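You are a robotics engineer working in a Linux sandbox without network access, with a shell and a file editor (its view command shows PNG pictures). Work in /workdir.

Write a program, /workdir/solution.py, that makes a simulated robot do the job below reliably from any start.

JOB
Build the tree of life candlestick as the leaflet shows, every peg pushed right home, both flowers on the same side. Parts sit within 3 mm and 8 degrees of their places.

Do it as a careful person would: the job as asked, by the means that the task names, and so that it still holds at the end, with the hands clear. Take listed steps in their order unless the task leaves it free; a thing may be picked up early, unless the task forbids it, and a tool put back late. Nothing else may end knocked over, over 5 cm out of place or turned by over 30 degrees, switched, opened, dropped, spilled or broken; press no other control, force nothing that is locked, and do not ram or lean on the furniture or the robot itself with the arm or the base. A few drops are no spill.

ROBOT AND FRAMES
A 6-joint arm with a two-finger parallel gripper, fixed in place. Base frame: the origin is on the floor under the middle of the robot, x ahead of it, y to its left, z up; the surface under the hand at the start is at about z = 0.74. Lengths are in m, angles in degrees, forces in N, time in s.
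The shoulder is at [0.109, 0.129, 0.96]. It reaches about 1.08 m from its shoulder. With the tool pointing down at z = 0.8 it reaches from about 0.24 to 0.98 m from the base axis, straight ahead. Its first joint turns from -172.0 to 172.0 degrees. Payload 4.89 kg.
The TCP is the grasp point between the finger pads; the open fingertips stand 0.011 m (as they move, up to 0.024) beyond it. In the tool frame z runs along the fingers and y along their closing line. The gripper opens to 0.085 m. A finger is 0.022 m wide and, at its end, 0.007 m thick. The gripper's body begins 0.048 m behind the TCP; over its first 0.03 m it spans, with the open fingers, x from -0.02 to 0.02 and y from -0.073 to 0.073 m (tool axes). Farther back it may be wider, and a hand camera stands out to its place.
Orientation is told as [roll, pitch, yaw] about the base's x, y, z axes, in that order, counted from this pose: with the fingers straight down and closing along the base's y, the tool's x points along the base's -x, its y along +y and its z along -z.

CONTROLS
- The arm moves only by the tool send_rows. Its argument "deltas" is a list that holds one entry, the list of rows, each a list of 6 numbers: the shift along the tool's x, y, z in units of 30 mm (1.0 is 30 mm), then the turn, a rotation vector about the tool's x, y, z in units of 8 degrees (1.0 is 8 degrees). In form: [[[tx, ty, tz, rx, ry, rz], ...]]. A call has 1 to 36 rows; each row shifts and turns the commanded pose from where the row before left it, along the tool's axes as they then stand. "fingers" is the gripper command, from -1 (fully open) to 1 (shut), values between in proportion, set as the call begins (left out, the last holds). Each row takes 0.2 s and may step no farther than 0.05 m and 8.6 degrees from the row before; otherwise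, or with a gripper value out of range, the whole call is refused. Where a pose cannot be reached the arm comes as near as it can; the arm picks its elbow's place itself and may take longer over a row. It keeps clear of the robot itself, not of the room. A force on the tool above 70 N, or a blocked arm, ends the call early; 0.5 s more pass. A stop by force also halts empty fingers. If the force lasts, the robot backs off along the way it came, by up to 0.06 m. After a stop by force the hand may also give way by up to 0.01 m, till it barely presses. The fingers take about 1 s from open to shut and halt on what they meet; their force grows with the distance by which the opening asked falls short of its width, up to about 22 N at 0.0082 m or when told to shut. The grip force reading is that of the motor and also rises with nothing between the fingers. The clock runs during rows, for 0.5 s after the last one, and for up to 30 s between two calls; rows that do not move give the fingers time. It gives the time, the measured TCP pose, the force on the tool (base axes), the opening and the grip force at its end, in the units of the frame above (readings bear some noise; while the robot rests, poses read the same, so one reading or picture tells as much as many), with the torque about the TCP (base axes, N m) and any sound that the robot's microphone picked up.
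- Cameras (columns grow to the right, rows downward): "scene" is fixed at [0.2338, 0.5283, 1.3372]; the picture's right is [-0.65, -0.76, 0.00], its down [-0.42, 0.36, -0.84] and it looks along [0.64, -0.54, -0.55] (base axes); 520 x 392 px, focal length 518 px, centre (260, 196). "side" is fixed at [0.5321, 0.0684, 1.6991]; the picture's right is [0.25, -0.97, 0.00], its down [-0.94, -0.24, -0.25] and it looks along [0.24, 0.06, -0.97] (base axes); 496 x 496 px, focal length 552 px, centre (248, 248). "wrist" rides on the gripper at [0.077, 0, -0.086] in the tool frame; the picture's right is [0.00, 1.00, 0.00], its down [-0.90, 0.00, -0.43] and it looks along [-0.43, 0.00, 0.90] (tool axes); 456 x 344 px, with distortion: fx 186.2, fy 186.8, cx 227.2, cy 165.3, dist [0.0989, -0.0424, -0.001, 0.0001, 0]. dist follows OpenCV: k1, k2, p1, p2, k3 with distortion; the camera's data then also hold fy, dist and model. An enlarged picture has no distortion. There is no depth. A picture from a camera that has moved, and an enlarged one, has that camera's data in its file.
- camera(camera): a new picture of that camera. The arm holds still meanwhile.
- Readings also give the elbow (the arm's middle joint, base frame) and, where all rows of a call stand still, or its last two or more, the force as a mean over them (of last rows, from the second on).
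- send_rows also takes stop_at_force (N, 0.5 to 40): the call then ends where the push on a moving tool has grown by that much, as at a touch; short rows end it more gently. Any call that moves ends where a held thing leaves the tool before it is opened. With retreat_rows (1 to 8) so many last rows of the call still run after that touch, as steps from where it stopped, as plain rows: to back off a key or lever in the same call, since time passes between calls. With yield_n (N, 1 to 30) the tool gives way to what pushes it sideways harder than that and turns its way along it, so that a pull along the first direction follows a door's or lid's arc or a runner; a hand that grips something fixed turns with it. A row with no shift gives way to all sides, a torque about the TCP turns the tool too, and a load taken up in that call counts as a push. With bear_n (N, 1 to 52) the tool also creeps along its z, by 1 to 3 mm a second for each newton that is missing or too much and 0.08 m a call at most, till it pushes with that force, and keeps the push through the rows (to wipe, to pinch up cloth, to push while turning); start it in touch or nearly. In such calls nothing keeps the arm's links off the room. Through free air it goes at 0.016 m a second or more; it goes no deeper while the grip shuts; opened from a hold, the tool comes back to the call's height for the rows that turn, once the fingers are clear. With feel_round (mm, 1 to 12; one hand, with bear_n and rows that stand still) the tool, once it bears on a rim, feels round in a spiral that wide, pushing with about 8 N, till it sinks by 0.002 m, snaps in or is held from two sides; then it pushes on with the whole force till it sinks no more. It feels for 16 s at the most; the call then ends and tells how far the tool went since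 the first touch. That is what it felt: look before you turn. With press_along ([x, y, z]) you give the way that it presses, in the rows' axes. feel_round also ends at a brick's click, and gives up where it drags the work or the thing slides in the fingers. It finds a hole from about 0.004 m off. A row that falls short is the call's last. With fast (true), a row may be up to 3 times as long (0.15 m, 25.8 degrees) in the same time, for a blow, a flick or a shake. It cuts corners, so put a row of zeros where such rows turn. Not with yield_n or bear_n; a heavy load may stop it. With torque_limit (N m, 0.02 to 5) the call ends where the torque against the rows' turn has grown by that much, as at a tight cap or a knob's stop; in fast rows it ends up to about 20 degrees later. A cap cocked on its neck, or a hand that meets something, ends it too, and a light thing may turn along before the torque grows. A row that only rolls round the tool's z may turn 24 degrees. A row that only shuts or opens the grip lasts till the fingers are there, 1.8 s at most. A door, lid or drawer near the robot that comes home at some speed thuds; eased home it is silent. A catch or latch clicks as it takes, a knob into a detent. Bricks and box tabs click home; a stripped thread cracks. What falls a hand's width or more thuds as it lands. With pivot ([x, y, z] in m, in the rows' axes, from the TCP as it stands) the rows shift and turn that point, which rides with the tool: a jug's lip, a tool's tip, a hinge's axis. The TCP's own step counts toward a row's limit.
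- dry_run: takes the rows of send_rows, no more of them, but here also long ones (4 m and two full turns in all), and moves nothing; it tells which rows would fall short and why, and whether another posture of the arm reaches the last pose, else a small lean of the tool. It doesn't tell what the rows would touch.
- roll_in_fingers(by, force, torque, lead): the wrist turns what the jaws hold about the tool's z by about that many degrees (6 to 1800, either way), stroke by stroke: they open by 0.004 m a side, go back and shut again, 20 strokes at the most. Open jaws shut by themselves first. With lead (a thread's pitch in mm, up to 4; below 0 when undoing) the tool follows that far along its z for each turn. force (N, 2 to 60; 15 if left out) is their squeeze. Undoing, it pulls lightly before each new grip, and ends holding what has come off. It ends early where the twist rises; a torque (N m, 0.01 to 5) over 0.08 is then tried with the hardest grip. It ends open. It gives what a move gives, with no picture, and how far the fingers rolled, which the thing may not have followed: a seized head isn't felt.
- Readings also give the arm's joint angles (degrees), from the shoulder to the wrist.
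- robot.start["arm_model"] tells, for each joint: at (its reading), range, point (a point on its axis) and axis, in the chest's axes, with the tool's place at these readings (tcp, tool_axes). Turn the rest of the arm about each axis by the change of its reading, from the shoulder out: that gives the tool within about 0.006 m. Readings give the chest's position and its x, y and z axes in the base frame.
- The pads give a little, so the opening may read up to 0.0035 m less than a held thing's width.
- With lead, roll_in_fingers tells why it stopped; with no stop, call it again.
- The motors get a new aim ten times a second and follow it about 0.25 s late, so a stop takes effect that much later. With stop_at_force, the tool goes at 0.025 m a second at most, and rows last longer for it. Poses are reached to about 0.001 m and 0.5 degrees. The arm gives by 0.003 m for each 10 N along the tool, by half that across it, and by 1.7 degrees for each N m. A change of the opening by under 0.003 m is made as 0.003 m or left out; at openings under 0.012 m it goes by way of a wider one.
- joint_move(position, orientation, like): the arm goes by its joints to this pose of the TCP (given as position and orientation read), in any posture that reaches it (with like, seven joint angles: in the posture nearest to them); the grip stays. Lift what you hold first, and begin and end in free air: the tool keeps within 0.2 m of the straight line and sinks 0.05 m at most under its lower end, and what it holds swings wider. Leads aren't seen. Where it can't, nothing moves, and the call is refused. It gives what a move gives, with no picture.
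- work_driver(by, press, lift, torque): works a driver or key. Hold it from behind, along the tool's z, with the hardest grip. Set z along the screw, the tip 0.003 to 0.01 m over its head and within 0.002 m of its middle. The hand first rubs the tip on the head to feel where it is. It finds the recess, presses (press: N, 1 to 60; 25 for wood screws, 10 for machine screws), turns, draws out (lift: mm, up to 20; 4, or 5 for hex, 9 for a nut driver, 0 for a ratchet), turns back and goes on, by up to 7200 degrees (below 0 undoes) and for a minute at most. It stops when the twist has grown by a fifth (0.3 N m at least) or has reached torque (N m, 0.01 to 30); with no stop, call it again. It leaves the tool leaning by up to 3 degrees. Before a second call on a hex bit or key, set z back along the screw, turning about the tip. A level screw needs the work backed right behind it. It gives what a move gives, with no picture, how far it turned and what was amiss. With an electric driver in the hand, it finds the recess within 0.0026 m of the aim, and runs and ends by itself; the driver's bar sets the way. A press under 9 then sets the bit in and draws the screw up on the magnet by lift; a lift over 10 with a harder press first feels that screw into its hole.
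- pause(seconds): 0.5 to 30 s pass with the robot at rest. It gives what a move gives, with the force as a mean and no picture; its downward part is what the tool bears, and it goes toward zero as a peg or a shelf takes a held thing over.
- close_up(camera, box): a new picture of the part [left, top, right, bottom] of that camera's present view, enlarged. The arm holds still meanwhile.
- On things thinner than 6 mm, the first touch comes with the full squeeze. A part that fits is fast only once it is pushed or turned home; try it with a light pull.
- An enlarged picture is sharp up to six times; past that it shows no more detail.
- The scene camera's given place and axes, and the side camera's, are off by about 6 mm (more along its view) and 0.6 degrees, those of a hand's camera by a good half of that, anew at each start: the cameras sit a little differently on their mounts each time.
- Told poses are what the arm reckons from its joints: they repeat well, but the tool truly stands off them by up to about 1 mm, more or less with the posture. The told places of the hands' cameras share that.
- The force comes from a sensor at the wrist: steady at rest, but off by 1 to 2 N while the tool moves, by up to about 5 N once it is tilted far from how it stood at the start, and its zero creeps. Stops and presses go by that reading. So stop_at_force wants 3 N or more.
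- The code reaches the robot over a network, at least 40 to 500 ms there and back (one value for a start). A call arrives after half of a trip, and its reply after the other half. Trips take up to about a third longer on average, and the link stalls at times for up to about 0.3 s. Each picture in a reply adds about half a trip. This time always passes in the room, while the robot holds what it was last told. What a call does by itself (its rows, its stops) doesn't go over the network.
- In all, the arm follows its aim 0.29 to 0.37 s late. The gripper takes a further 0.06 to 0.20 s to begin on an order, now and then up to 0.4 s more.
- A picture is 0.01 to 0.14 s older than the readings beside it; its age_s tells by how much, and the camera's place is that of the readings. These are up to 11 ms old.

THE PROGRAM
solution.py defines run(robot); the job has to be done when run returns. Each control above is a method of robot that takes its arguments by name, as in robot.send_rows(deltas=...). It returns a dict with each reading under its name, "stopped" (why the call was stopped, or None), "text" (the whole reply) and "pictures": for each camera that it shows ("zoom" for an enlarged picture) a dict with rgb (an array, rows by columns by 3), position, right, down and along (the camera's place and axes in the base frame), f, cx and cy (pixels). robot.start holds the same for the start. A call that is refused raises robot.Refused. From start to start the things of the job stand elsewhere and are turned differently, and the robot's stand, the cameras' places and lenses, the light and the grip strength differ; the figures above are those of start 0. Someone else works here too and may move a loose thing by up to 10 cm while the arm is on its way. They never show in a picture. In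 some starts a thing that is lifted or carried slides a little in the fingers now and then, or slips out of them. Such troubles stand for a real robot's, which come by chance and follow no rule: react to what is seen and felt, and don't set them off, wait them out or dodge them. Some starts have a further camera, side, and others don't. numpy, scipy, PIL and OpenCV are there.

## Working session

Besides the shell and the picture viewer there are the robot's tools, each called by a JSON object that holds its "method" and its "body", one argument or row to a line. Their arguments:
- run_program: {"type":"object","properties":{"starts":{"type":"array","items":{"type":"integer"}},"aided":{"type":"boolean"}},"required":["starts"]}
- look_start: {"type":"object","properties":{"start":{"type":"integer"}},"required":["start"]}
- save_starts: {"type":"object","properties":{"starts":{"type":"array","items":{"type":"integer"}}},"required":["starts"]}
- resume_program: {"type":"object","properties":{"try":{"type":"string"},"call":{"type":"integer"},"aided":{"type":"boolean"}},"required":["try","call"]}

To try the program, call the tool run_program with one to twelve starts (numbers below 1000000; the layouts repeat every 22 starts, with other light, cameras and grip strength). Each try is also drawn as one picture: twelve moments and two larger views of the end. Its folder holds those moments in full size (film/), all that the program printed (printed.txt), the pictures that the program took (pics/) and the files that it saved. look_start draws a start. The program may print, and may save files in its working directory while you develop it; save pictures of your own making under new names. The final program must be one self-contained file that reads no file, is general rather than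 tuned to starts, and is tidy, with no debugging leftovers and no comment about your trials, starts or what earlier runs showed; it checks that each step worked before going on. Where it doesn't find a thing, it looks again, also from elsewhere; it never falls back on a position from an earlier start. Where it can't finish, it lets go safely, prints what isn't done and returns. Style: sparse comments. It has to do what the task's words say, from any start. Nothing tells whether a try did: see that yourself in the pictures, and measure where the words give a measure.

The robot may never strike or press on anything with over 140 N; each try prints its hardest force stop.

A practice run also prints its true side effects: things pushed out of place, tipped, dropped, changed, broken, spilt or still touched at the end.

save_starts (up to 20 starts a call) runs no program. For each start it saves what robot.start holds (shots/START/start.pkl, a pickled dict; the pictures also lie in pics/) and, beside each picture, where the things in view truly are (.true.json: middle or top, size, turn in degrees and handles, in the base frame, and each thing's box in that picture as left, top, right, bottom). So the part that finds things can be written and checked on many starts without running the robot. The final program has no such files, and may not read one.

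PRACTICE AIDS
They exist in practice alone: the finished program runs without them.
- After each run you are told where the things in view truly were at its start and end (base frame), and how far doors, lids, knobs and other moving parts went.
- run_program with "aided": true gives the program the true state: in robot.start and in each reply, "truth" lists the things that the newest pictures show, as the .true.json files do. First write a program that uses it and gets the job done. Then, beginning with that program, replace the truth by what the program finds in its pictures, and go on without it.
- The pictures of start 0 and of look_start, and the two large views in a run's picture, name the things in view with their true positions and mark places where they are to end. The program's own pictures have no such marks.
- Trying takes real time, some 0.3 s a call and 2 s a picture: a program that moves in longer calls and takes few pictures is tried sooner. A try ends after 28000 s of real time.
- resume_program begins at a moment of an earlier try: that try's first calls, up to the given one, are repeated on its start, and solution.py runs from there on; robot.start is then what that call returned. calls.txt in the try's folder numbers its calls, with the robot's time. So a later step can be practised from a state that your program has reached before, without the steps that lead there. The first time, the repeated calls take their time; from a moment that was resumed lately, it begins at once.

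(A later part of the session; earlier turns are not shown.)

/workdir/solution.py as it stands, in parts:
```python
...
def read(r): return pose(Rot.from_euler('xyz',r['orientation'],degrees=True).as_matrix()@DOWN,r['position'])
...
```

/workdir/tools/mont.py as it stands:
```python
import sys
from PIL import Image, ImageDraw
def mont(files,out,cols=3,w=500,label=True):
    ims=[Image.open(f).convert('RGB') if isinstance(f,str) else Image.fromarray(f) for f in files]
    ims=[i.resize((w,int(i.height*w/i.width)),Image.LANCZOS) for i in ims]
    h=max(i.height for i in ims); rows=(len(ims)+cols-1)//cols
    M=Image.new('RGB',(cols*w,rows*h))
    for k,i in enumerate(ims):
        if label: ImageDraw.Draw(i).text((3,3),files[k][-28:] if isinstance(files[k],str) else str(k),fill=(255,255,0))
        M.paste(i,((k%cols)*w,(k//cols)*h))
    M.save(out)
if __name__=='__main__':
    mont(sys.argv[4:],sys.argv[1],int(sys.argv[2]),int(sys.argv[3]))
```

View /workdir/view/a.png

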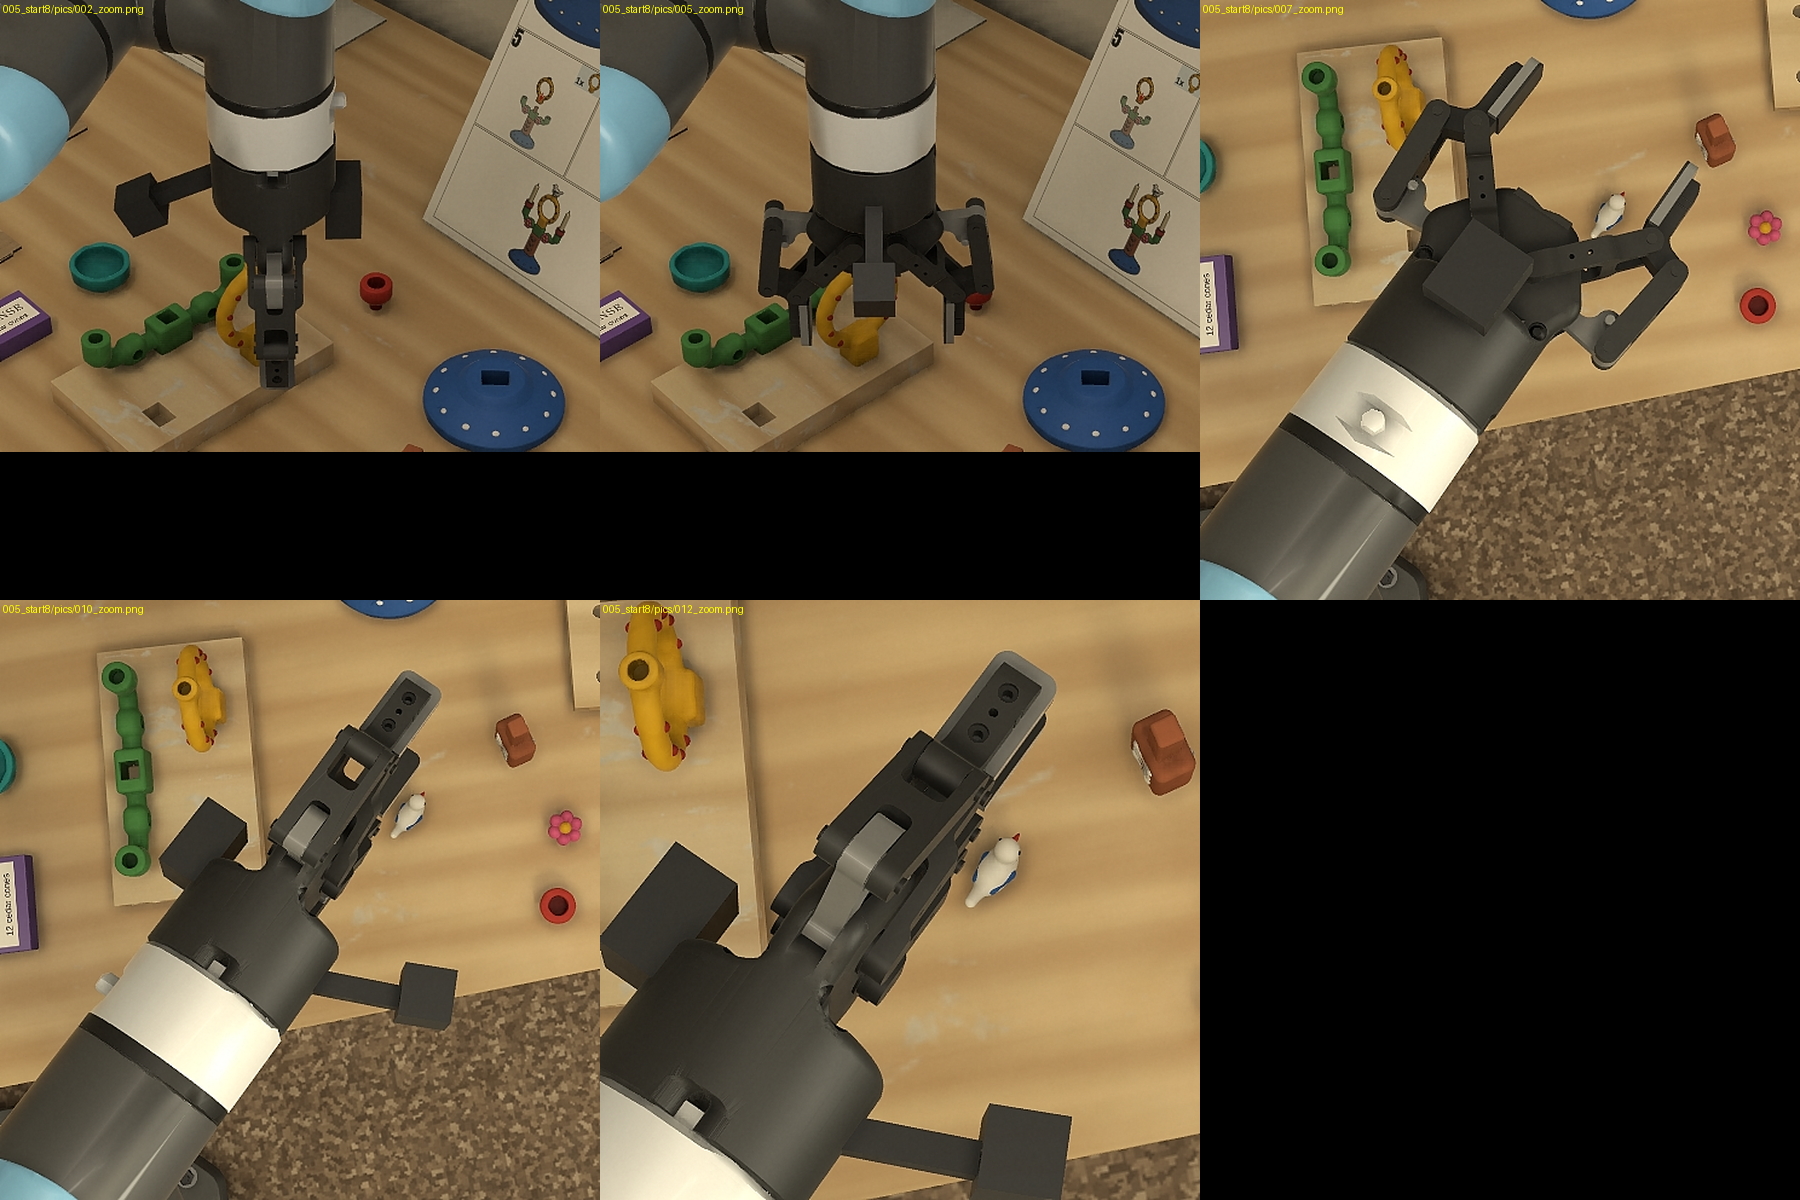

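```bash
cd /workdir; mkdir -p src; cat > src/a_kin.py <<'E'
"""Builds the tree of life candlestick: foot, trunk, bough, flowers, wreath, sockets, candles, bird."""
import itertools

import cv2
import numpy as np
from scipy.optimize import least_squares
from scipy.spatial.transform import Rotation

TABLE = 0.74
MM = 1e-3
EX, EY, EZ = np.eye(3)
DOWN = np.diag([-1.0, 1.0, -1.0])


class Trouble(Exception):
    """A step did not work out."""


# ---------------------------------------------------------------- poses

def pose(rot=np.eye(3), at=(0, 0, 0)):
    out = np.eye(4)
    out[:3, :3], out[:3, 3] = rot, at
    return out


def inv(T):
    return pose(T[:3, :3].T, -T[:3, :3].T @ T[:3, 3])


def apply(T, points):
    return np.asarray(points) @ T[:3, :3].T + T[:3, 3]


def shifted(T, by):
    return pose(T[:3, :3], T[:3, 3] + by)


def unit(v):
    return v / (np.linalg.norm(v, axis=-1, keepdims=True) + 1e-12)


def turn(axis, degrees=None):
    vector = np.array(axis, float) if degrees is None else np.radians(degrees) * unit(np.array(axis, float))
    return cv2.Rodrigues(vector)[0]


def rotvec(rot):
    return Rotation.from_matrix(rot).as_rotvec()


def angle(a, b):
    return np.degrees(np.arccos(np.clip(unit(a) @ unit(b), -1, 1)))


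def swing(a, b):
    """The shortest rotation that takes direction a to b."""
    axis = np.cross(a, b)
    if np.linalg.norm(axis) < 1e-9:
        axis = np.cross(a, [0.6, 0.8, 0.01])
    return turn(axis, angle(a, b))


def yaw_of(T):
    return np.degrees(np.arctan2(T[1, 0], T[0, 0]))


def upright(x, y, z, yaw=0.0):
    return pose(turn(EZ, yaw), (x, y, z))


def between(A, B, n):
    """n poses on the straight way from A to B, B included."""
    w = rotvec(A[:3, :3].T @ B[:3, :3])
    return np.array([pose(A[:3, :3] @ turn(w * s), A[:3, 3] + s * (B[:3, 3] - A[:3, 3]))
                     for s in np.arange(1, n + 1) / n])


def gap(A, B):
    """Distance (m) and angle (degrees) between two poses."""
    cosine = (np.trace(A[:3, :3].T @ B[:3, :3]) - 1) / 2
    return np.linalg.norm(A[:3, 3] - B[:3, 3]), np.degrees(np.arccos(np.clip(cosine, -1, 1)))


# ---------------------------------------------------------------- the arm's shape

SHOULDER = np.array([0.06, 0.0, 0.96])
UPPER, FORE, SIDE, NECK, HAND = 0.425, 0.392, 0.134, 0.1, 0.242
JOINT_LOW = np.array([-160, -85, 17, -55, 25, -170])
JOINT_HIGH = np.array([160, 105, 150, 255, 155, 170])
MOUNT = pose(np.c_[EY, [-0.90283, 0, -0.43], [-0.43, 0, 0.90283]], (0.0767, 0, -0.085))


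def joints_for(poses):
    """Joint angles for tool poses (n, 4, 4), and which of them the arm reaches."""
    wrist = poses[:, :3, 3] - HAND * poses[:, :3, 2] - SHOULDER
    reach = np.maximum(np.hypot(wrist[:, 0], wrist[:, 1]), SIDE + 0.01)
    pan = np.arctan2(wrist[:, 1], wrist[:, 0]) - np.arcsin(SIDE / reach)
    rest = Rotation.from_euler('z', -pan[:, None]).as_matrix() @ poses[:, :3, :3] @ DOWN
    pitch = np.arctan2(rest[:, 0, 2], rest[:, 2, 2])
    roll = -np.arcsin(np.clip(rest[:, 1, 2], -1, 1))
    spin = np.arctan2(rest[:, 1, 0], rest[:, 1, 1])
    r = np.sqrt(reach ** 2 - SIDE ** 2) - NECK * np.cos(pitch)
    z = wrist[:, 2] + NECK * np.sin(pitch)
    bend = np.arccos(np.clip((r * r + z * z - UPPER ** 2 - FORE ** 2) / (2 * UPPER * FORE), -1, 1))
    lift = np.arctan2(r, z) - np.arctan2(FORE * np.sin(bend), UPPER + FORE * np.cos(bend))
    q = np.degrees(np.c_[pan, lift, bend, lift + bend - pitch, np.pi / 2 - roll, -spin])
    return q, np.all((q >= JOINT_LOW) & (q <= JOINT_HIGH), axis=1)


def links_for(q):
    """Tool poses and the centres of elbow and the three wrist joints for joint angles (n, 6)."""
    pan, lift, bend, nod, roll, spin = np.radians(q).T
    out, side = np.c_[np.cos(pan), np.sin(pan), 0 * pan], np.c_[-np.sin(pan), np.cos(pan), 0 * pan]

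    def ray(a):
        return out * np.sin(a)[:, None] + EZ * np.cos(a)[:, None]

    pitch = lift + bend - nod
    elbow = SHOULDER + UPPER * ray(lift)
    first = elbow + FORE * ray(lift + bend)
    second = first + SIDE * side
    third = second + NECK * ray(pitch + np.pi / 2)
    rot = Rotation.from_euler('ZYX', np.c_[pan, pitch, np.pi / 2 - roll]).as_matrix()
    poses = np.tile(np.eye(4), (len(q), 1, 1))
    poses[:, :3, :3] = rot @ Rotation.from_euler('z', -spin[:, None]).as_matrix() @ DOWN
    poses[:, :3, 3] = third + HAND * poses[:, :3, 2]
    return poses, (elbow, first, second, third)


def fingertip(width):
    """How far the fingertips stand beyond the TCP at an opening."""
    return np.sqrt(0.0575 ** 2 - (width / 2 - 0.0057) ** 2) - 0.033


def hand_balls(width):
    """The hand as balls (x, y, z, radius) in the tool frame."""
    tip, half = fingertip(width), width / 2
    balls = []
    for s in (-1, 1):
        for x, z in itertools.product((-0.009, 0, 0.009), (0.002, 0.009, 0.017, 0.026, 0.035)):
            balls += [(x, s * (half + 0.002), tip - z, 0.002), (x * 0.8, s * (half + 0.008), tip - z - 0.002, 0.003)]
        knuckle = np.array([half + 0.0255, tip - 0.051])
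        chain = [(0.014, -0.0775), (half + 0.0075, tip - 0.0445), knuckle, (0.0555 + 0.08 * width, -0.063 - 0.28 * width)]
        for a, b in zip(chain, chain[1:]):
            for t, x in itertools.product((0.25, 0.5, 0.75, 1), (-0.012, 0, 0.012)):
                y, z = np.add(a, t * np.subtract(b, a))
                balls.append((x, s * y, z, 0.0075))
        balls += [(0, s * 0.02, -0.085, 0.022), (-0.043, s * 0.01, -0.088, 0.017), (-0.043, s * 0.01, -0.115, 0.017)]
    balls += [(0, 0, -0.115, 0.042), (0, 0, -0.15, 0.042), (0, 0, -0.19, 0.044), (0, 0, -0.245, 0.06),
              (0.083, 0, -0.099, 0.023), (0.055, 0, -0.11, 0.013)]
    return np.array(balls)


def arm_balls(q):
    """The arm's forearm and wrist as ball centres (n, k, 3) and radii."""
    _, (elbow, first, second, third) = links_for(q)
    side = unit(second - first)
    centres = [first + t * (elbow - first) for t in (0.15, 0.3, 0.5)]
    centres += [first, first + 0.06 * side, second, second + 0.35 * (second - third), (second + third) / 2]
    return np.stack(centres, 1), np.array([0.045] * 3 + [0.062, 0.05, 0.052, 0.045, 0.045])


class Box:
    """An obstacle: a box whose edges along its z are rounded."""

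    def __init__(self, T, half, rounding=0.0):
        self.T, self.half, self.rounding = T, np.asarray(half, float), rounding

    def distance(self, points):
        d = np.abs((points - self.T[:3, 3]) @ self.T[:3, :3]) - self.half
        x, y = d[..., 0] + self.rounding, d[..., 1] + self.rounding
        flat = np.hypot(np.maximum(x, 0), np.maximum(y, 0)) + np.minimum(np.maximum(x, y), 0) - self.rounding
        return np.hypot(np.maximum(flat, 0), np.maximum(d[..., 2], 0)) + np.minimum(np.maximum(flat, d[..., 2]), 0)


def clearance(poses, balls, boxes, floor=TABLE):
    """For each tool pose the least distance of hand and arm from table and obstacles; -1 out of reach."""
    poses = np.asarray(poses).reshape(-1, 4, 4)
    q, reached = joints_for(poses)
    out = np.full(len(poses), -1.0)
    if not reached.any():
        return out
    poses = poses[reached]
    arm, radii = arm_balls(q[reached])
    hand = balls[:, :3] @ poses[:, :3, :3].transpose(0, 2, 1) + poses[:, None, :3, 3]
    centres = np.concatenate([hand, arm], 1)
    radii = np.r_[balls[:, 3], radii + 0.01]
    least = np.minimum((centres[..., 2] - radii).min(1) - floor, 0.06)
    for box in boxes:
        near = np.linalg.norm(centres - box.T[:3, 3], axis=2) - radii < np.linalg.norm(box.half) + least[:, None]
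        if near.any():
            d = np.full(near.shape, 1.0)
            d[near] = box.distance(centres[near])
            least = np.minimum(least, (d - radii).min(1))
    out[reached] = least
    return out


def joint_path(stops):
    """Closely spaced tool poses through the given ones, even in the joints."""
    q = joints_for(np.array(stops))[0]
    parts = []
    for a, b, A, B in zip(q, q[1:], stops, stops[1:]):
        n = int(max(np.abs(b - a).max() / 3, gap(A, B)[0] / 0.012)) + 1
        parts.append(links_for(a + (b - a) * np.arange(1, n + 1)[:, None] / n)[0])
    return np.concatenate(parts)


def find_path(A, B, balls, boxes, margin=0.02):
    """Tool poses of a free way from A to B; only near its ends may it pass closer than the margin."""
    ends = clearance([A, B], balls, boxes)
    if ends[1] < -0.5:
        return None

    def asides(T):
        inward = -unit((T[:3, 3] - SHOULDER) * [1, 1, 0])
        ways = [h * EZ + r * inward - b * T[:3, 2] for h in (0, 0.04, 0.09, 0.15, 0.22)
                for r in (0, 0.05, 0.12) for b in (0, 0.06)]
        found = np.array([shifted(T, w) for w in ways])
        return found[joints_for(found)[1] | (np.arange(len(found)) == 0)]

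    def free(path):
        need = np.full(len(path), margin)
        for T, room in zip((A, B), ends):
            away = np.linalg.norm(path[:, :3, 3] - T[:3, 3], axis=1)
            away += 0.05 * np.linalg.norm(path[:, :3, :3] - T[:3, :3], axis=(1, 2))
            need = np.minimum(need, min(room, margin) - 0.002 + 0.12 * away)
        return all(np.all(clearance(path[k::3], balls, boxes) >= need[k::3]) for k in range(min(3, len(path))))

    def straight(P, Q):
        return between(P, Q, int(gap(P, Q)[0] / 0.008) + 1)

    outs = [(gap(A, P)[0], P) for P in asides(A) if free(straight(A, P))]
    ins = [(gap(B, Q)[0], Q) for Q in asides(B) if free(straight(Q, B))]
    pairs = sorted(itertools.product(outs, ins),
                   key=lambda p: p[0][0] + p[1][0] + gap(p[0][1], p[1][1])[0] - 0.6 * min(p[0][1][2, 3], p[1][1][2, 3]))
    hub = pose(DOWN, (0.6, 0.05, 1.12))
    for via in ([], [hub]):
        for (_, P), (_, Q) in pairs[:12] + pairs[12::5]:
            middle = joint_path([P] + via + [Q])
            if free(middle):
                return [straight(A, P), middle, straight(Q, B)]
    return None
E
cat > src/b_arm.py <<'E'


# ---------------------------------------------------------------- pictures

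class View:
    """A picture with its camera; a wrist picture also knows the tool's pose."""

    def __init__(self, data, mount_error=None, width=None):
        self.rgb = np.ascontiguousarray(data['rgb'][..., :3])
        u, _, v = np.linalg.svd(np.c_[data['right'], data['down'], data['along']])
        self.told = pose(u @ v, data['position'])
        self.tool = None if mount_error is None else self.told @ inv(MOUNT)
        self.camera = self.told if mount_error is None else self.told @ mount_error
        self.width = width
        self.f = np.array([data['f'], data.get('fy', data['f'])])
        self.centre = np.array([data['cx'], data['cy']]) - 0.5
        self.dist = np.array(data.get('dist', np.zeros(5)), float)
        self.size = np.array(self.rgb.shape[1::-1])

    @property
    def eye(self):
        return self.camera[:3, 3]

    def project(self, points):
        local = (np.asarray(points) - self.eye) @ self.camera[:3, :3]
        xy = local[..., :2] / np.maximum(local[..., 2:], 1e-3)
        if self.dist.any():
            k1, k2, p1, p2 = self.dist[:4]
            x, y = xy[..., :1], xy[..., 1:]
            r2 = np.minimum(x * x + y * y, 2.6)
            xy = xy * (1 + k1 * r2 + k2 * r2 * r2) + 2 * xy * (p1 * y + p2 * x) + r2 * [p2, p1]
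        return xy * self.f + self.centre

    def rays(self, pixels):
        pixels = np.asarray(pixels, float).reshape(-1, 2)
        xy = (pixels - self.centre) / self.f
        if self.dist.any():
            xy = cv2.undistortPoints(xy[:, None], np.eye(3), self.dist)[:, 0]
        return unit(np.c_[xy, np.ones(len(xy))] @ self.camera[:3, :3].T)

    def on_level(self, pixels, z):
        rays = self.rays(pixels)
        return self.eye + rays * ((z - self.eye[2]) / np.minimum(rays[:, 2], -1e-3))[:, None]

    def inside(self, pixels, border=0):
        return np.all((pixels >= border) & (pixels <= self.size - 1 - border), axis=-1)


# ---------------------------------------------------------------- the robot

class Arm:
    """Moves the tool, keeps track of its commanded pose, and takes pictures."""

    def __init__(self, robot):
        self.robot, self.last = robot, robot.start
        self.mount_error = np.eye(4)
        self.lens = robot.start['pictures']['wrist']
        self.aim = View(self.lens, self.mount_error).tool
        self.bias = self.aim[:3, 3] - self.last['position']
        self.opening = 0.085

    @property
    def at(self):
        rot = Rotation.from_euler('xyz', self.last['orientation'], degrees=True).as_matrix()
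        return pose(rot @ DOWN, self.last['position'] + self.bias)

    @property
    def width(self):
        return self.last['grip_width']

    @property
    def force(self):
        return np.array(self.last.get('mean force', self.last['wrist_force']), float)

    def follow(self, poses, rest=0, **options):
        """Sends one row for each pose; tells whether all of them ran."""
        poses = list(poses) + [poses[-1] if len(poses) else self.aim] * rest
        for first in range(0, len(poses), 36):
            rows = []
            for T in poses[first:first + 36]:
                step = inv(self.aim) @ T
                rows.append(np.r_[step[:3, 3] / 0.03, np.degrees(rotvec(step[:3, :3])) / 8].round(5).tolist())
                self.aim = T
            self.last = self.robot.send_rows(deltas=[rows], **options)
            if self.last['stopped'] or 'out of reach' in self.last['text']:
                self.aim = self.at
                return False
        return True

    def line(self, T, step=0.02, rest=0, **options):
        length, degrees = gap(self.aim, T)
        return self.follow(between(self.aim, T, int(max(length / step, degrees / 6)) + 1), rest, **options)

    def travel(self, legs, step=0.04):
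        """Runs along a planned way, thinned out to rows and slower at its ends."""
        rows, last, goal = [], self.aim, legs[-1][-1]
        start = last
        for leg in legs:
            for T, after in zip(leg, list(leg[1:]) + [None]):
                pace = min(step, 0.016 + 0.5 * min(gap(T, start)[0], gap(T, goal)[0]))
                length, degrees = gap(last, T if after is None else after)
                if (after is None and (length > 1e-5 or degrees > 1e-2)) or length > pace or degrees > 8:
                    length, degrees = gap(last, T)
                    rows += list(between(last, T, int(max(length / 0.048, degrees / 8.4)) + 1))
                    last = T
        return self.follow(rows, rest=1)

    def fingers(self, width, rest=1):
        self.opening = width
        self.follow([], rest=rest, fingers=float(np.clip(1 - 2 * width / 0.085, -1, 1)))

    def _wrist_view(self, data):
        view = View(data, self.mount_error, self.width)
        self.bias = view.tool[:3, 3] - self.last['position']
        return view

    def picture(self, camera='wrist'):
        data = self.robot.camera(camera=camera)['pictures'][camera]
        return self._wrist_view(data) if camera == 'wrist' else View(data)

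    def close_up(self, points, border=0.15):
        """An enlarged wrist picture that holds the points."""
        lens = View(self.lens)
        lens.camera = self.at @ MOUNT @ self.mount_error
        pixels = lens.project(points)
        low, high = pixels.min(0), pixels.max(0)
        half = lens.size / 2 * np.clip(((high - low) * (1 + 2 * border) / lens.size).max(), 1 / 6, 1)
        middle = np.clip((low + high) / 2, half, lens.size - half)
        box = np.r_[middle - half, middle + half].round().astype(int).tolist()
        return self._wrist_view(self.robot.close_up(camera='wrist', box=box)['pictures']['zoom'])


def looking_at(point, yaw, lean, distance, off_axis=8.0):
    """The tool pose whose camera sees a point just clear of the fingers."""
    rot = turn(EZ, yaw) @ turn(EY, -lean) @ DOWN
    return pose(rot, point - rot @ (MOUNT[:3, 3] + distance * turn(EY, off_axis) @ MOUNT[:3, 2]))
E
cat > dev/dbg.py <<'E'


import pickle
np.set_printoptions(precision=4, suppress=True, linewidth=200)
LOG = []
KEYS = {'clock','position','orientation','wrist_force','ft_torque','grip_width','finger_force','joint angles','elbow','chest position','chest axes',"joints allow a turn about the tool's z of",'mean force'}
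def say(a, tag=''):
    r = a.last
    print(tag, f"t={r['clock']}", (a.at[:3,3]*1e3).round(1), 'aim-at', ((a.aim[:3,3]-a.at[:3,3])*1e3).round(1), 'F', a.force.round(1), 'M', r['ft_torque'], 'w', r['grip_width'], r['finger_force'], r['stopped'] or '', [l for l in r['text'].split('\n') if l.split(':')[0] not in KEYS] or '')
def keep(v, tag, **k):
    LOG.append(dict(tag=tag, v=dict(v.__dict__), **k)); return v
def dump(): pickle.dump(LOG, open('log.pkl', 'wb'))
def truth(r, name): return [t for t in r['truth'] if name in t['name'] and 'size' in t]
def truth_boxes(r, skip=()):
    return [Box(upright(*t['centre'], t['yaw']), np.array(t['size'])/2) for t in r['truth'] if 'size' in t and not any(s in t['name'] for s in skip)]
def cube(P, h): return np.array(P) + h*np.array(list(itertools.product((-1,1),repeat=3)))*.6
E
cat src/a_kin.py src/b_arm.py dev/dbg.py > solution.py; cat >> solution.py <<'E'
def run(robot):
    a=Arm(robot); st=robot.start
    boxes=truth_boxes(st)+[Box(upright(1.03,.16,.873,-49),[.21,.08,.135])]
    balls=hand_balls(.085)
    def shot(P,T,half,tag):
        if clearance([T],balls,boxes)[0]<.012: print('skip',tag,T[:3,3]); return
        legs=find_path(a.aim,T,balls,boxes)
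        if legs is None: print('nopath',tag); return
        if not a.travel(legs): say(a)
        v=keep(a.close_up(cube(P,half),0),tag); print(tag,((v.tool[:3,3]-a.aim[:3,3])*1e3).round(1),np.degrees(rotvec(v.tool[:3,:3]@a.aim[:3,:3].T)).round(2))
    F=np.array(truth(st,'foot')[0]['centre'])
    for yaw,tilt,off in [(0,0,[0,0,0]),(0,0,[0,-.13,0]),(0,0,[-.05,.11,0]),(0,25,[0,0,.02]),(-90,10,[0,0,0]),(-150,0,[-.05,0,0]),(90,0,[-.02,0,0]),(60,-20,[-.04,0,0]),(40,38,[0,0,0])]:
        shot(F,looking_at(F+off,yaw,tilt,.25),.085,'foot')
    def orbit(name,i,half,views,dist):
        P=np.array([t for t in truth(st,name) if t['name'].endswith(name)][i]['centre'])
        for yaw,tilt in views: shot(P,looking_at(P,yaw,tilt,dist),half,name)
    orbit('trunk',0,.085,[(59,48),(-31,48),(14,30),(0,-18)],.25)
    orbit('flower',0,.02,[(0,40),(30,40),(0,-18)],.22)
    orbit('bird',0,.025,[(0,40),(-90,35),(90,40),(0,-18)],.22)
    orbit('socket',1,.02,[(0,40),(45,40),(0,-18)],.22)
    orbit('bough',0,.08,[(-50,42),(130,35),(40,40),(-50,-18),(-50,10)],.24)
    orbit('wreath',0,.07,[(-50,45),(130,40),(40,40),(-50,-18)],.24)
    orbit('candle',0,.04,[(0,42),(-30,42),(40,42)],.24)
    dump()
    T=a.aim.copy()
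    for d in ([1,0,0],[0,1,0],[0,0,1],[-.4,-.4,-.4],[.3,.3,.3],[-2,0,0],[0,-2,0],[0,0,-2]):
        a.line(shifted(a.aim,np.array(d)*MM),rest=1); v=a.picture(); print(d,((v.tool[:3,3]-a.aim[:3,3])*1e3).round(1),np.degrees(rotvec(v.tool[:3,:3]@a.aim[:3,:3].T)).round(2),a.bias*1e3)
E
python3 - <<'E'
exec(open('/workdir/solution.py').read())
import time
q=np.array([[-17.1,39.1,77.9,123.1,70.3,103.5],[-21.02,8.93,90.52,99.45,89.99,-21.01]])
T=links_for(q)[0];print(T[:,:3,3],Rotation.from_matrix(T[:,:3,:3]@DOWN).as_euler('xyz',degrees=True),joints_for(T))
st=pickle.load(open('/workdir/shots/8/start.pkl','rb')); import json; st['truth']=json.load(open('/workdir/shots/8/pics/000_side.true.json'))['things']
boxes=truth_boxes(st);b=hand_balls(.085);print(len(b))
t=time.time();L=find_path(looking_at(np.array([.757,-.197,.754]),30,40,.22),looking_at(np.array([.614,.088,.784]),130,35,.24),b,boxes);print([len(l) for l in L],time.time()-t)
E
```

```text
[[ 0.8316 -0.0118  0.8959]
 [ 0.624  -0.0731  1.0735]] [[   1.5347   20.5321 -119.2619]
 [   0.0093   -0.0036   -0.01  ]] (array([[-17.1 ,  39.1 ,  77.9 , 123.1 ,  70.3 , 103.5 ],
       [-21.02,   8.93,  90.52,  99.45,  89.99, -21.01]]), array([ True,  True]))
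144
[9, 27, 1] 0.18796110153198242
```

{"method": "run_program", "body": {
  "starts": [8],
  "aided": true
}}

```text
start 8: the program ran to its end; ended at 186 s after 88 calls; force stops 0; side effects: none; picture: runs/006_start8/film.png
truly, at the start (base frame, m): candlestick foot middle [0.862, 0.034, 0.755], turned -4.0 degrees; clay trunk middle [0.787, -0.132, 0.802], turned 59.0 degrees; clay bough middle [0.614, 0.088, 0.784], turned 40.0 degrees; clay wreath middle [0.683, 0.071, 0.809], turned 40.0 degrees; clay bird middle [0.7, -0.096, 0.758], turned 179.0 degrees; candle socket middle [0.776, 0.149, 0.753], turned -10.0 degrees; candle middle [0.983, -0.07, 0.78], turned -52.0 degrees; clay flower middle [0.757, -0.197, 0.754], turned 145.0 degrees; candle socket middle [0.707, -0.224, 0.753], turned 66.0 degrees; candle middle [1.015, -0.111, 0.78], turned -52.0 degrees; clay flower middle [0.828, -0.232, 0.754], turned -112.0 degrees; pegged painting block middle [0.633, 0.065, 0.756], turned -50.0 degrees; incense packet middle [0.477, 0.117, 0.749], turned 41.0 degrees; clay ash dish middle [0.552, 0.191, 0.748], turned -45.0 degrees; brown mailer right inner wall middle [0.427, 0.216, 0.741], turned to 0.0 degrees (shut 90.0, open 0.0); brown mailer right wall top middle [0.403, 0.241, 0.741], turned to 0.0 degrees (shut 90.0, open 0.0)
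truly, at the end (base frame, m): candlestick foot middle [0.862, 0.034, 0.755], turned -4.0 degrees; clay trunk middle [0.787, -0.132, 0.802], turned 59.0 degrees; clay bough middle [0.614, 0.088, 0.784], turned 40.0 degrees; clay wreath middle [0.683, 0.071, 0.809], turned 40.0 degrees; clay bird middle [0.7, -0.096, 0.758], turned 179.0 degrees; candle socket middle [0.776, 0.149, 0.753], turned -10.0 degrees; candle middle [0.983, -0.07, 0.78], turned -52.0 degrees; clay flower middle [0.757, -0.197, 0.754], turned 145.0 degrees; candle socket middle [0.707, -0.224, 0.753], turned 66.0 degrees; candle middle [1.015, -0.111, 0.78], turned -52.0 degrees; clay flower middle [0.828, -0.232, 0.754], turned -112.0 degrees; drilled painting block middle [0.942, -0.135, 0.749], turned -52.0 degrees; candlestick leaflet middle [1.03, 0.16, 0.873], turned -49.0 degrees; pegged painting block middle [0.633, 0.065, 0.756], turned -50.0 degrees
truly, parts that move: brown mailer right inner wall turns from 90 (shut) to 0 (open) degrees: 0 at the start, 0 to 0 on the way, 0 at the end; brown mailer right wall top turns from 90 (shut) to 0 (open) degrees: 0 at the start, 0 to 0 on the way, 0 at the end
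foot [-0.2  0.  -0.6] [ 0.02 -0.01 -0.02]
foot [-0.3  0.  -0.6] [ 0.03 -0.03 -0.03]
foot [-0.3 -0.3 -0.4] [ 0.02 -0.04 -0.04]
foot [-0.8  0.2 -0.3] [ 0.05 -0.17 -0.08]
foot [-0.1 -0.  -0.9] [-0.08  0.03 -0.18]
foot [ 0.7  0.  -0.9] [-0.05  0.   -0.08]
foot [-0.2 -0.2 -0.6] [ 0.11 -0.09  0.06]
foot [ 0.5 -0.2 -0.7] [-0.05 -0.08 -0.04]
foot [-1.3 -0.5 -0.3] [ 0.17 -0.05 -0.07]
trunk [-0.6 -1.  -0.3] [ 0.03  0.07 -0.15]
trunk [-0.8  0.9 -0.2] [-0.03 -0.19 -0.06]
trunk [-0.5  0.5 -0.6] [-0.   -0.01 -0.04]
trunk [ 0.9  0.3 -0.8] [-0.06  0.08 -0.25]
flower [-1.2  0.5 -0.6] [-0.02  0.16  0.11]
flower [-0.9  0.3 -0.1] [-0.22 -0.04 -0.  ]
skip flower [ 0.8057 -0.197   0.8694]
bird [-0.2  0.2 -0.5] [ 0.08 -0.09 -0.12]
bird [-0.  1. -1.] [-0.01  0.08  0.16]
bird [-0.  -0.6 -0.8] [-0.2   0.11 -0.01]
bird [ 0.7  0.3 -0.4] [0.16 0.11 0.05]
socket [-0.5  0.6  0.1] [ 0.09  0.11 -0.08]
socket [-0.3 -0.1 -0.5] [ 0.11  0.1  -0.07]
socket [ 0.8  0.7 -0.2] [ 0.16 -0.26 -0.13]
bough [-0.2  1.7 -0.9] [0.08 0.13 0.04]
bough [ 1.3  0.2 -1.4] [-0.19  0.16 -0.11]
bough [ 0.   0.6 -0.7] [-0.05 -0.05  0.3 ]
bough [ 1.   0.3 -0.5] [-0.08 -0.27  0.01]
bough [0.3 1.3 0.2] [-0.06 -0.15 -0.02]
wreath [-0.1  1.6 -0.6] [-0.05 -0.09  0.05]
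wreath [ 1.   0.1 -1.3] [ 0.16 -0.16 -0.21]
wreath [ 0.1  0.5 -0.7] [0.01 0.06 0.3 ]
wreath [ 0.7  0.7 -0.5] [ 0.09 -0.06  0.01]
candle [-0.5  0.8 -1.1] [-0.05 -0.09  0.03]
candle [-0.6  1.6 -1.1] [ 0.01 -0.04 -0.2 ]
candle [-0.2 -0.1 -1.1] [ 0.26 -0.05  0.12]
[1, 0, 0] [-0.3 -0.1 -0.9] [ 0.27 -0.04  0.11] [-1.2978 -0.5816  0.3603]
[0, 1, 0] [-0.1 -0.1 -1. ] [ 0.28 -0.07  0.12] [-0.9073 -0.5619  0.1143]
[0, 0, 1] [-0.2 -0.2 -0.9] [ 0.26 -0.04  0.13] [-1.0242 -0.4522  0.1484]
[-0.4, -0.4, -0.4] [-0.4  0.5 -1.5] [ 0.27 -0.06  0.11] [-0.8998 -0.3735 -0.1026]
[0.3, 0.3, 0.3] [-0.7  0.1 -1.8] [ 0.27 -0.06  0.11] [-0.9998 -0.5735 -0.0026]
[-2, 0, 0] [-0.7  0.2 -1.2] [ 0.27 -0.06  0.11] [-1.3983 -0.2768  0.0874]
[0, -2, 0] [-0.7  0.1 -1.2] [ 0.26 -0.05  0.12] [-1.1165 -0.4607 -0.0473]
[0, 0, -2] [-0.6 -0.1 -1.1] [ 0.26 -0.05  0.13] [-1.2166 -0.5589  0.1634]
```

```bash
cd /workdir; python3 - <<'E'
import pickle,sys
sys.path.insert(0,'tools')
from mont import mont
L=pickle.load(open('runs/006_start8/log.pkl','rb'))
print([(i,l['tag']) for i,l in enumerate(L)])
mont([l['v']['rgb'] for l in L][8:22],'view/a.png',4,456)
mont([l['v']['rgb'] for l in L][22:],'view/b.png',4,456)
E
```

```text
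[(0, 'foot'), (1, 'foot'), (2, 'foot'), (3, 'foot'), (4, 'foot'), (5, 'foot'), (6, 'foot'), (7, 'foot'), (8, 'foot'), (9, 'trunk'), (10, 'trunk'), (11, 'trunk'), (12, 'trunk'), (13, 'flower'), (14, 'flower'), (15, 'bird'), (16, 'bird'), (17, 'bird'), (18, 'bird'), (19, 'socket'), (20, 'socket'), (21, 'socket'), (22, 'bough'), (23, 'bough'), (24, 'bough'), (25, 'bough'), (26, 'bough'), (27, 'wreath'), (28, 'wreath'), (29, 'wreath'), (30, 'wreath'), (31, 'candle'), (32, 'candle'), (33, 'candle')]
```

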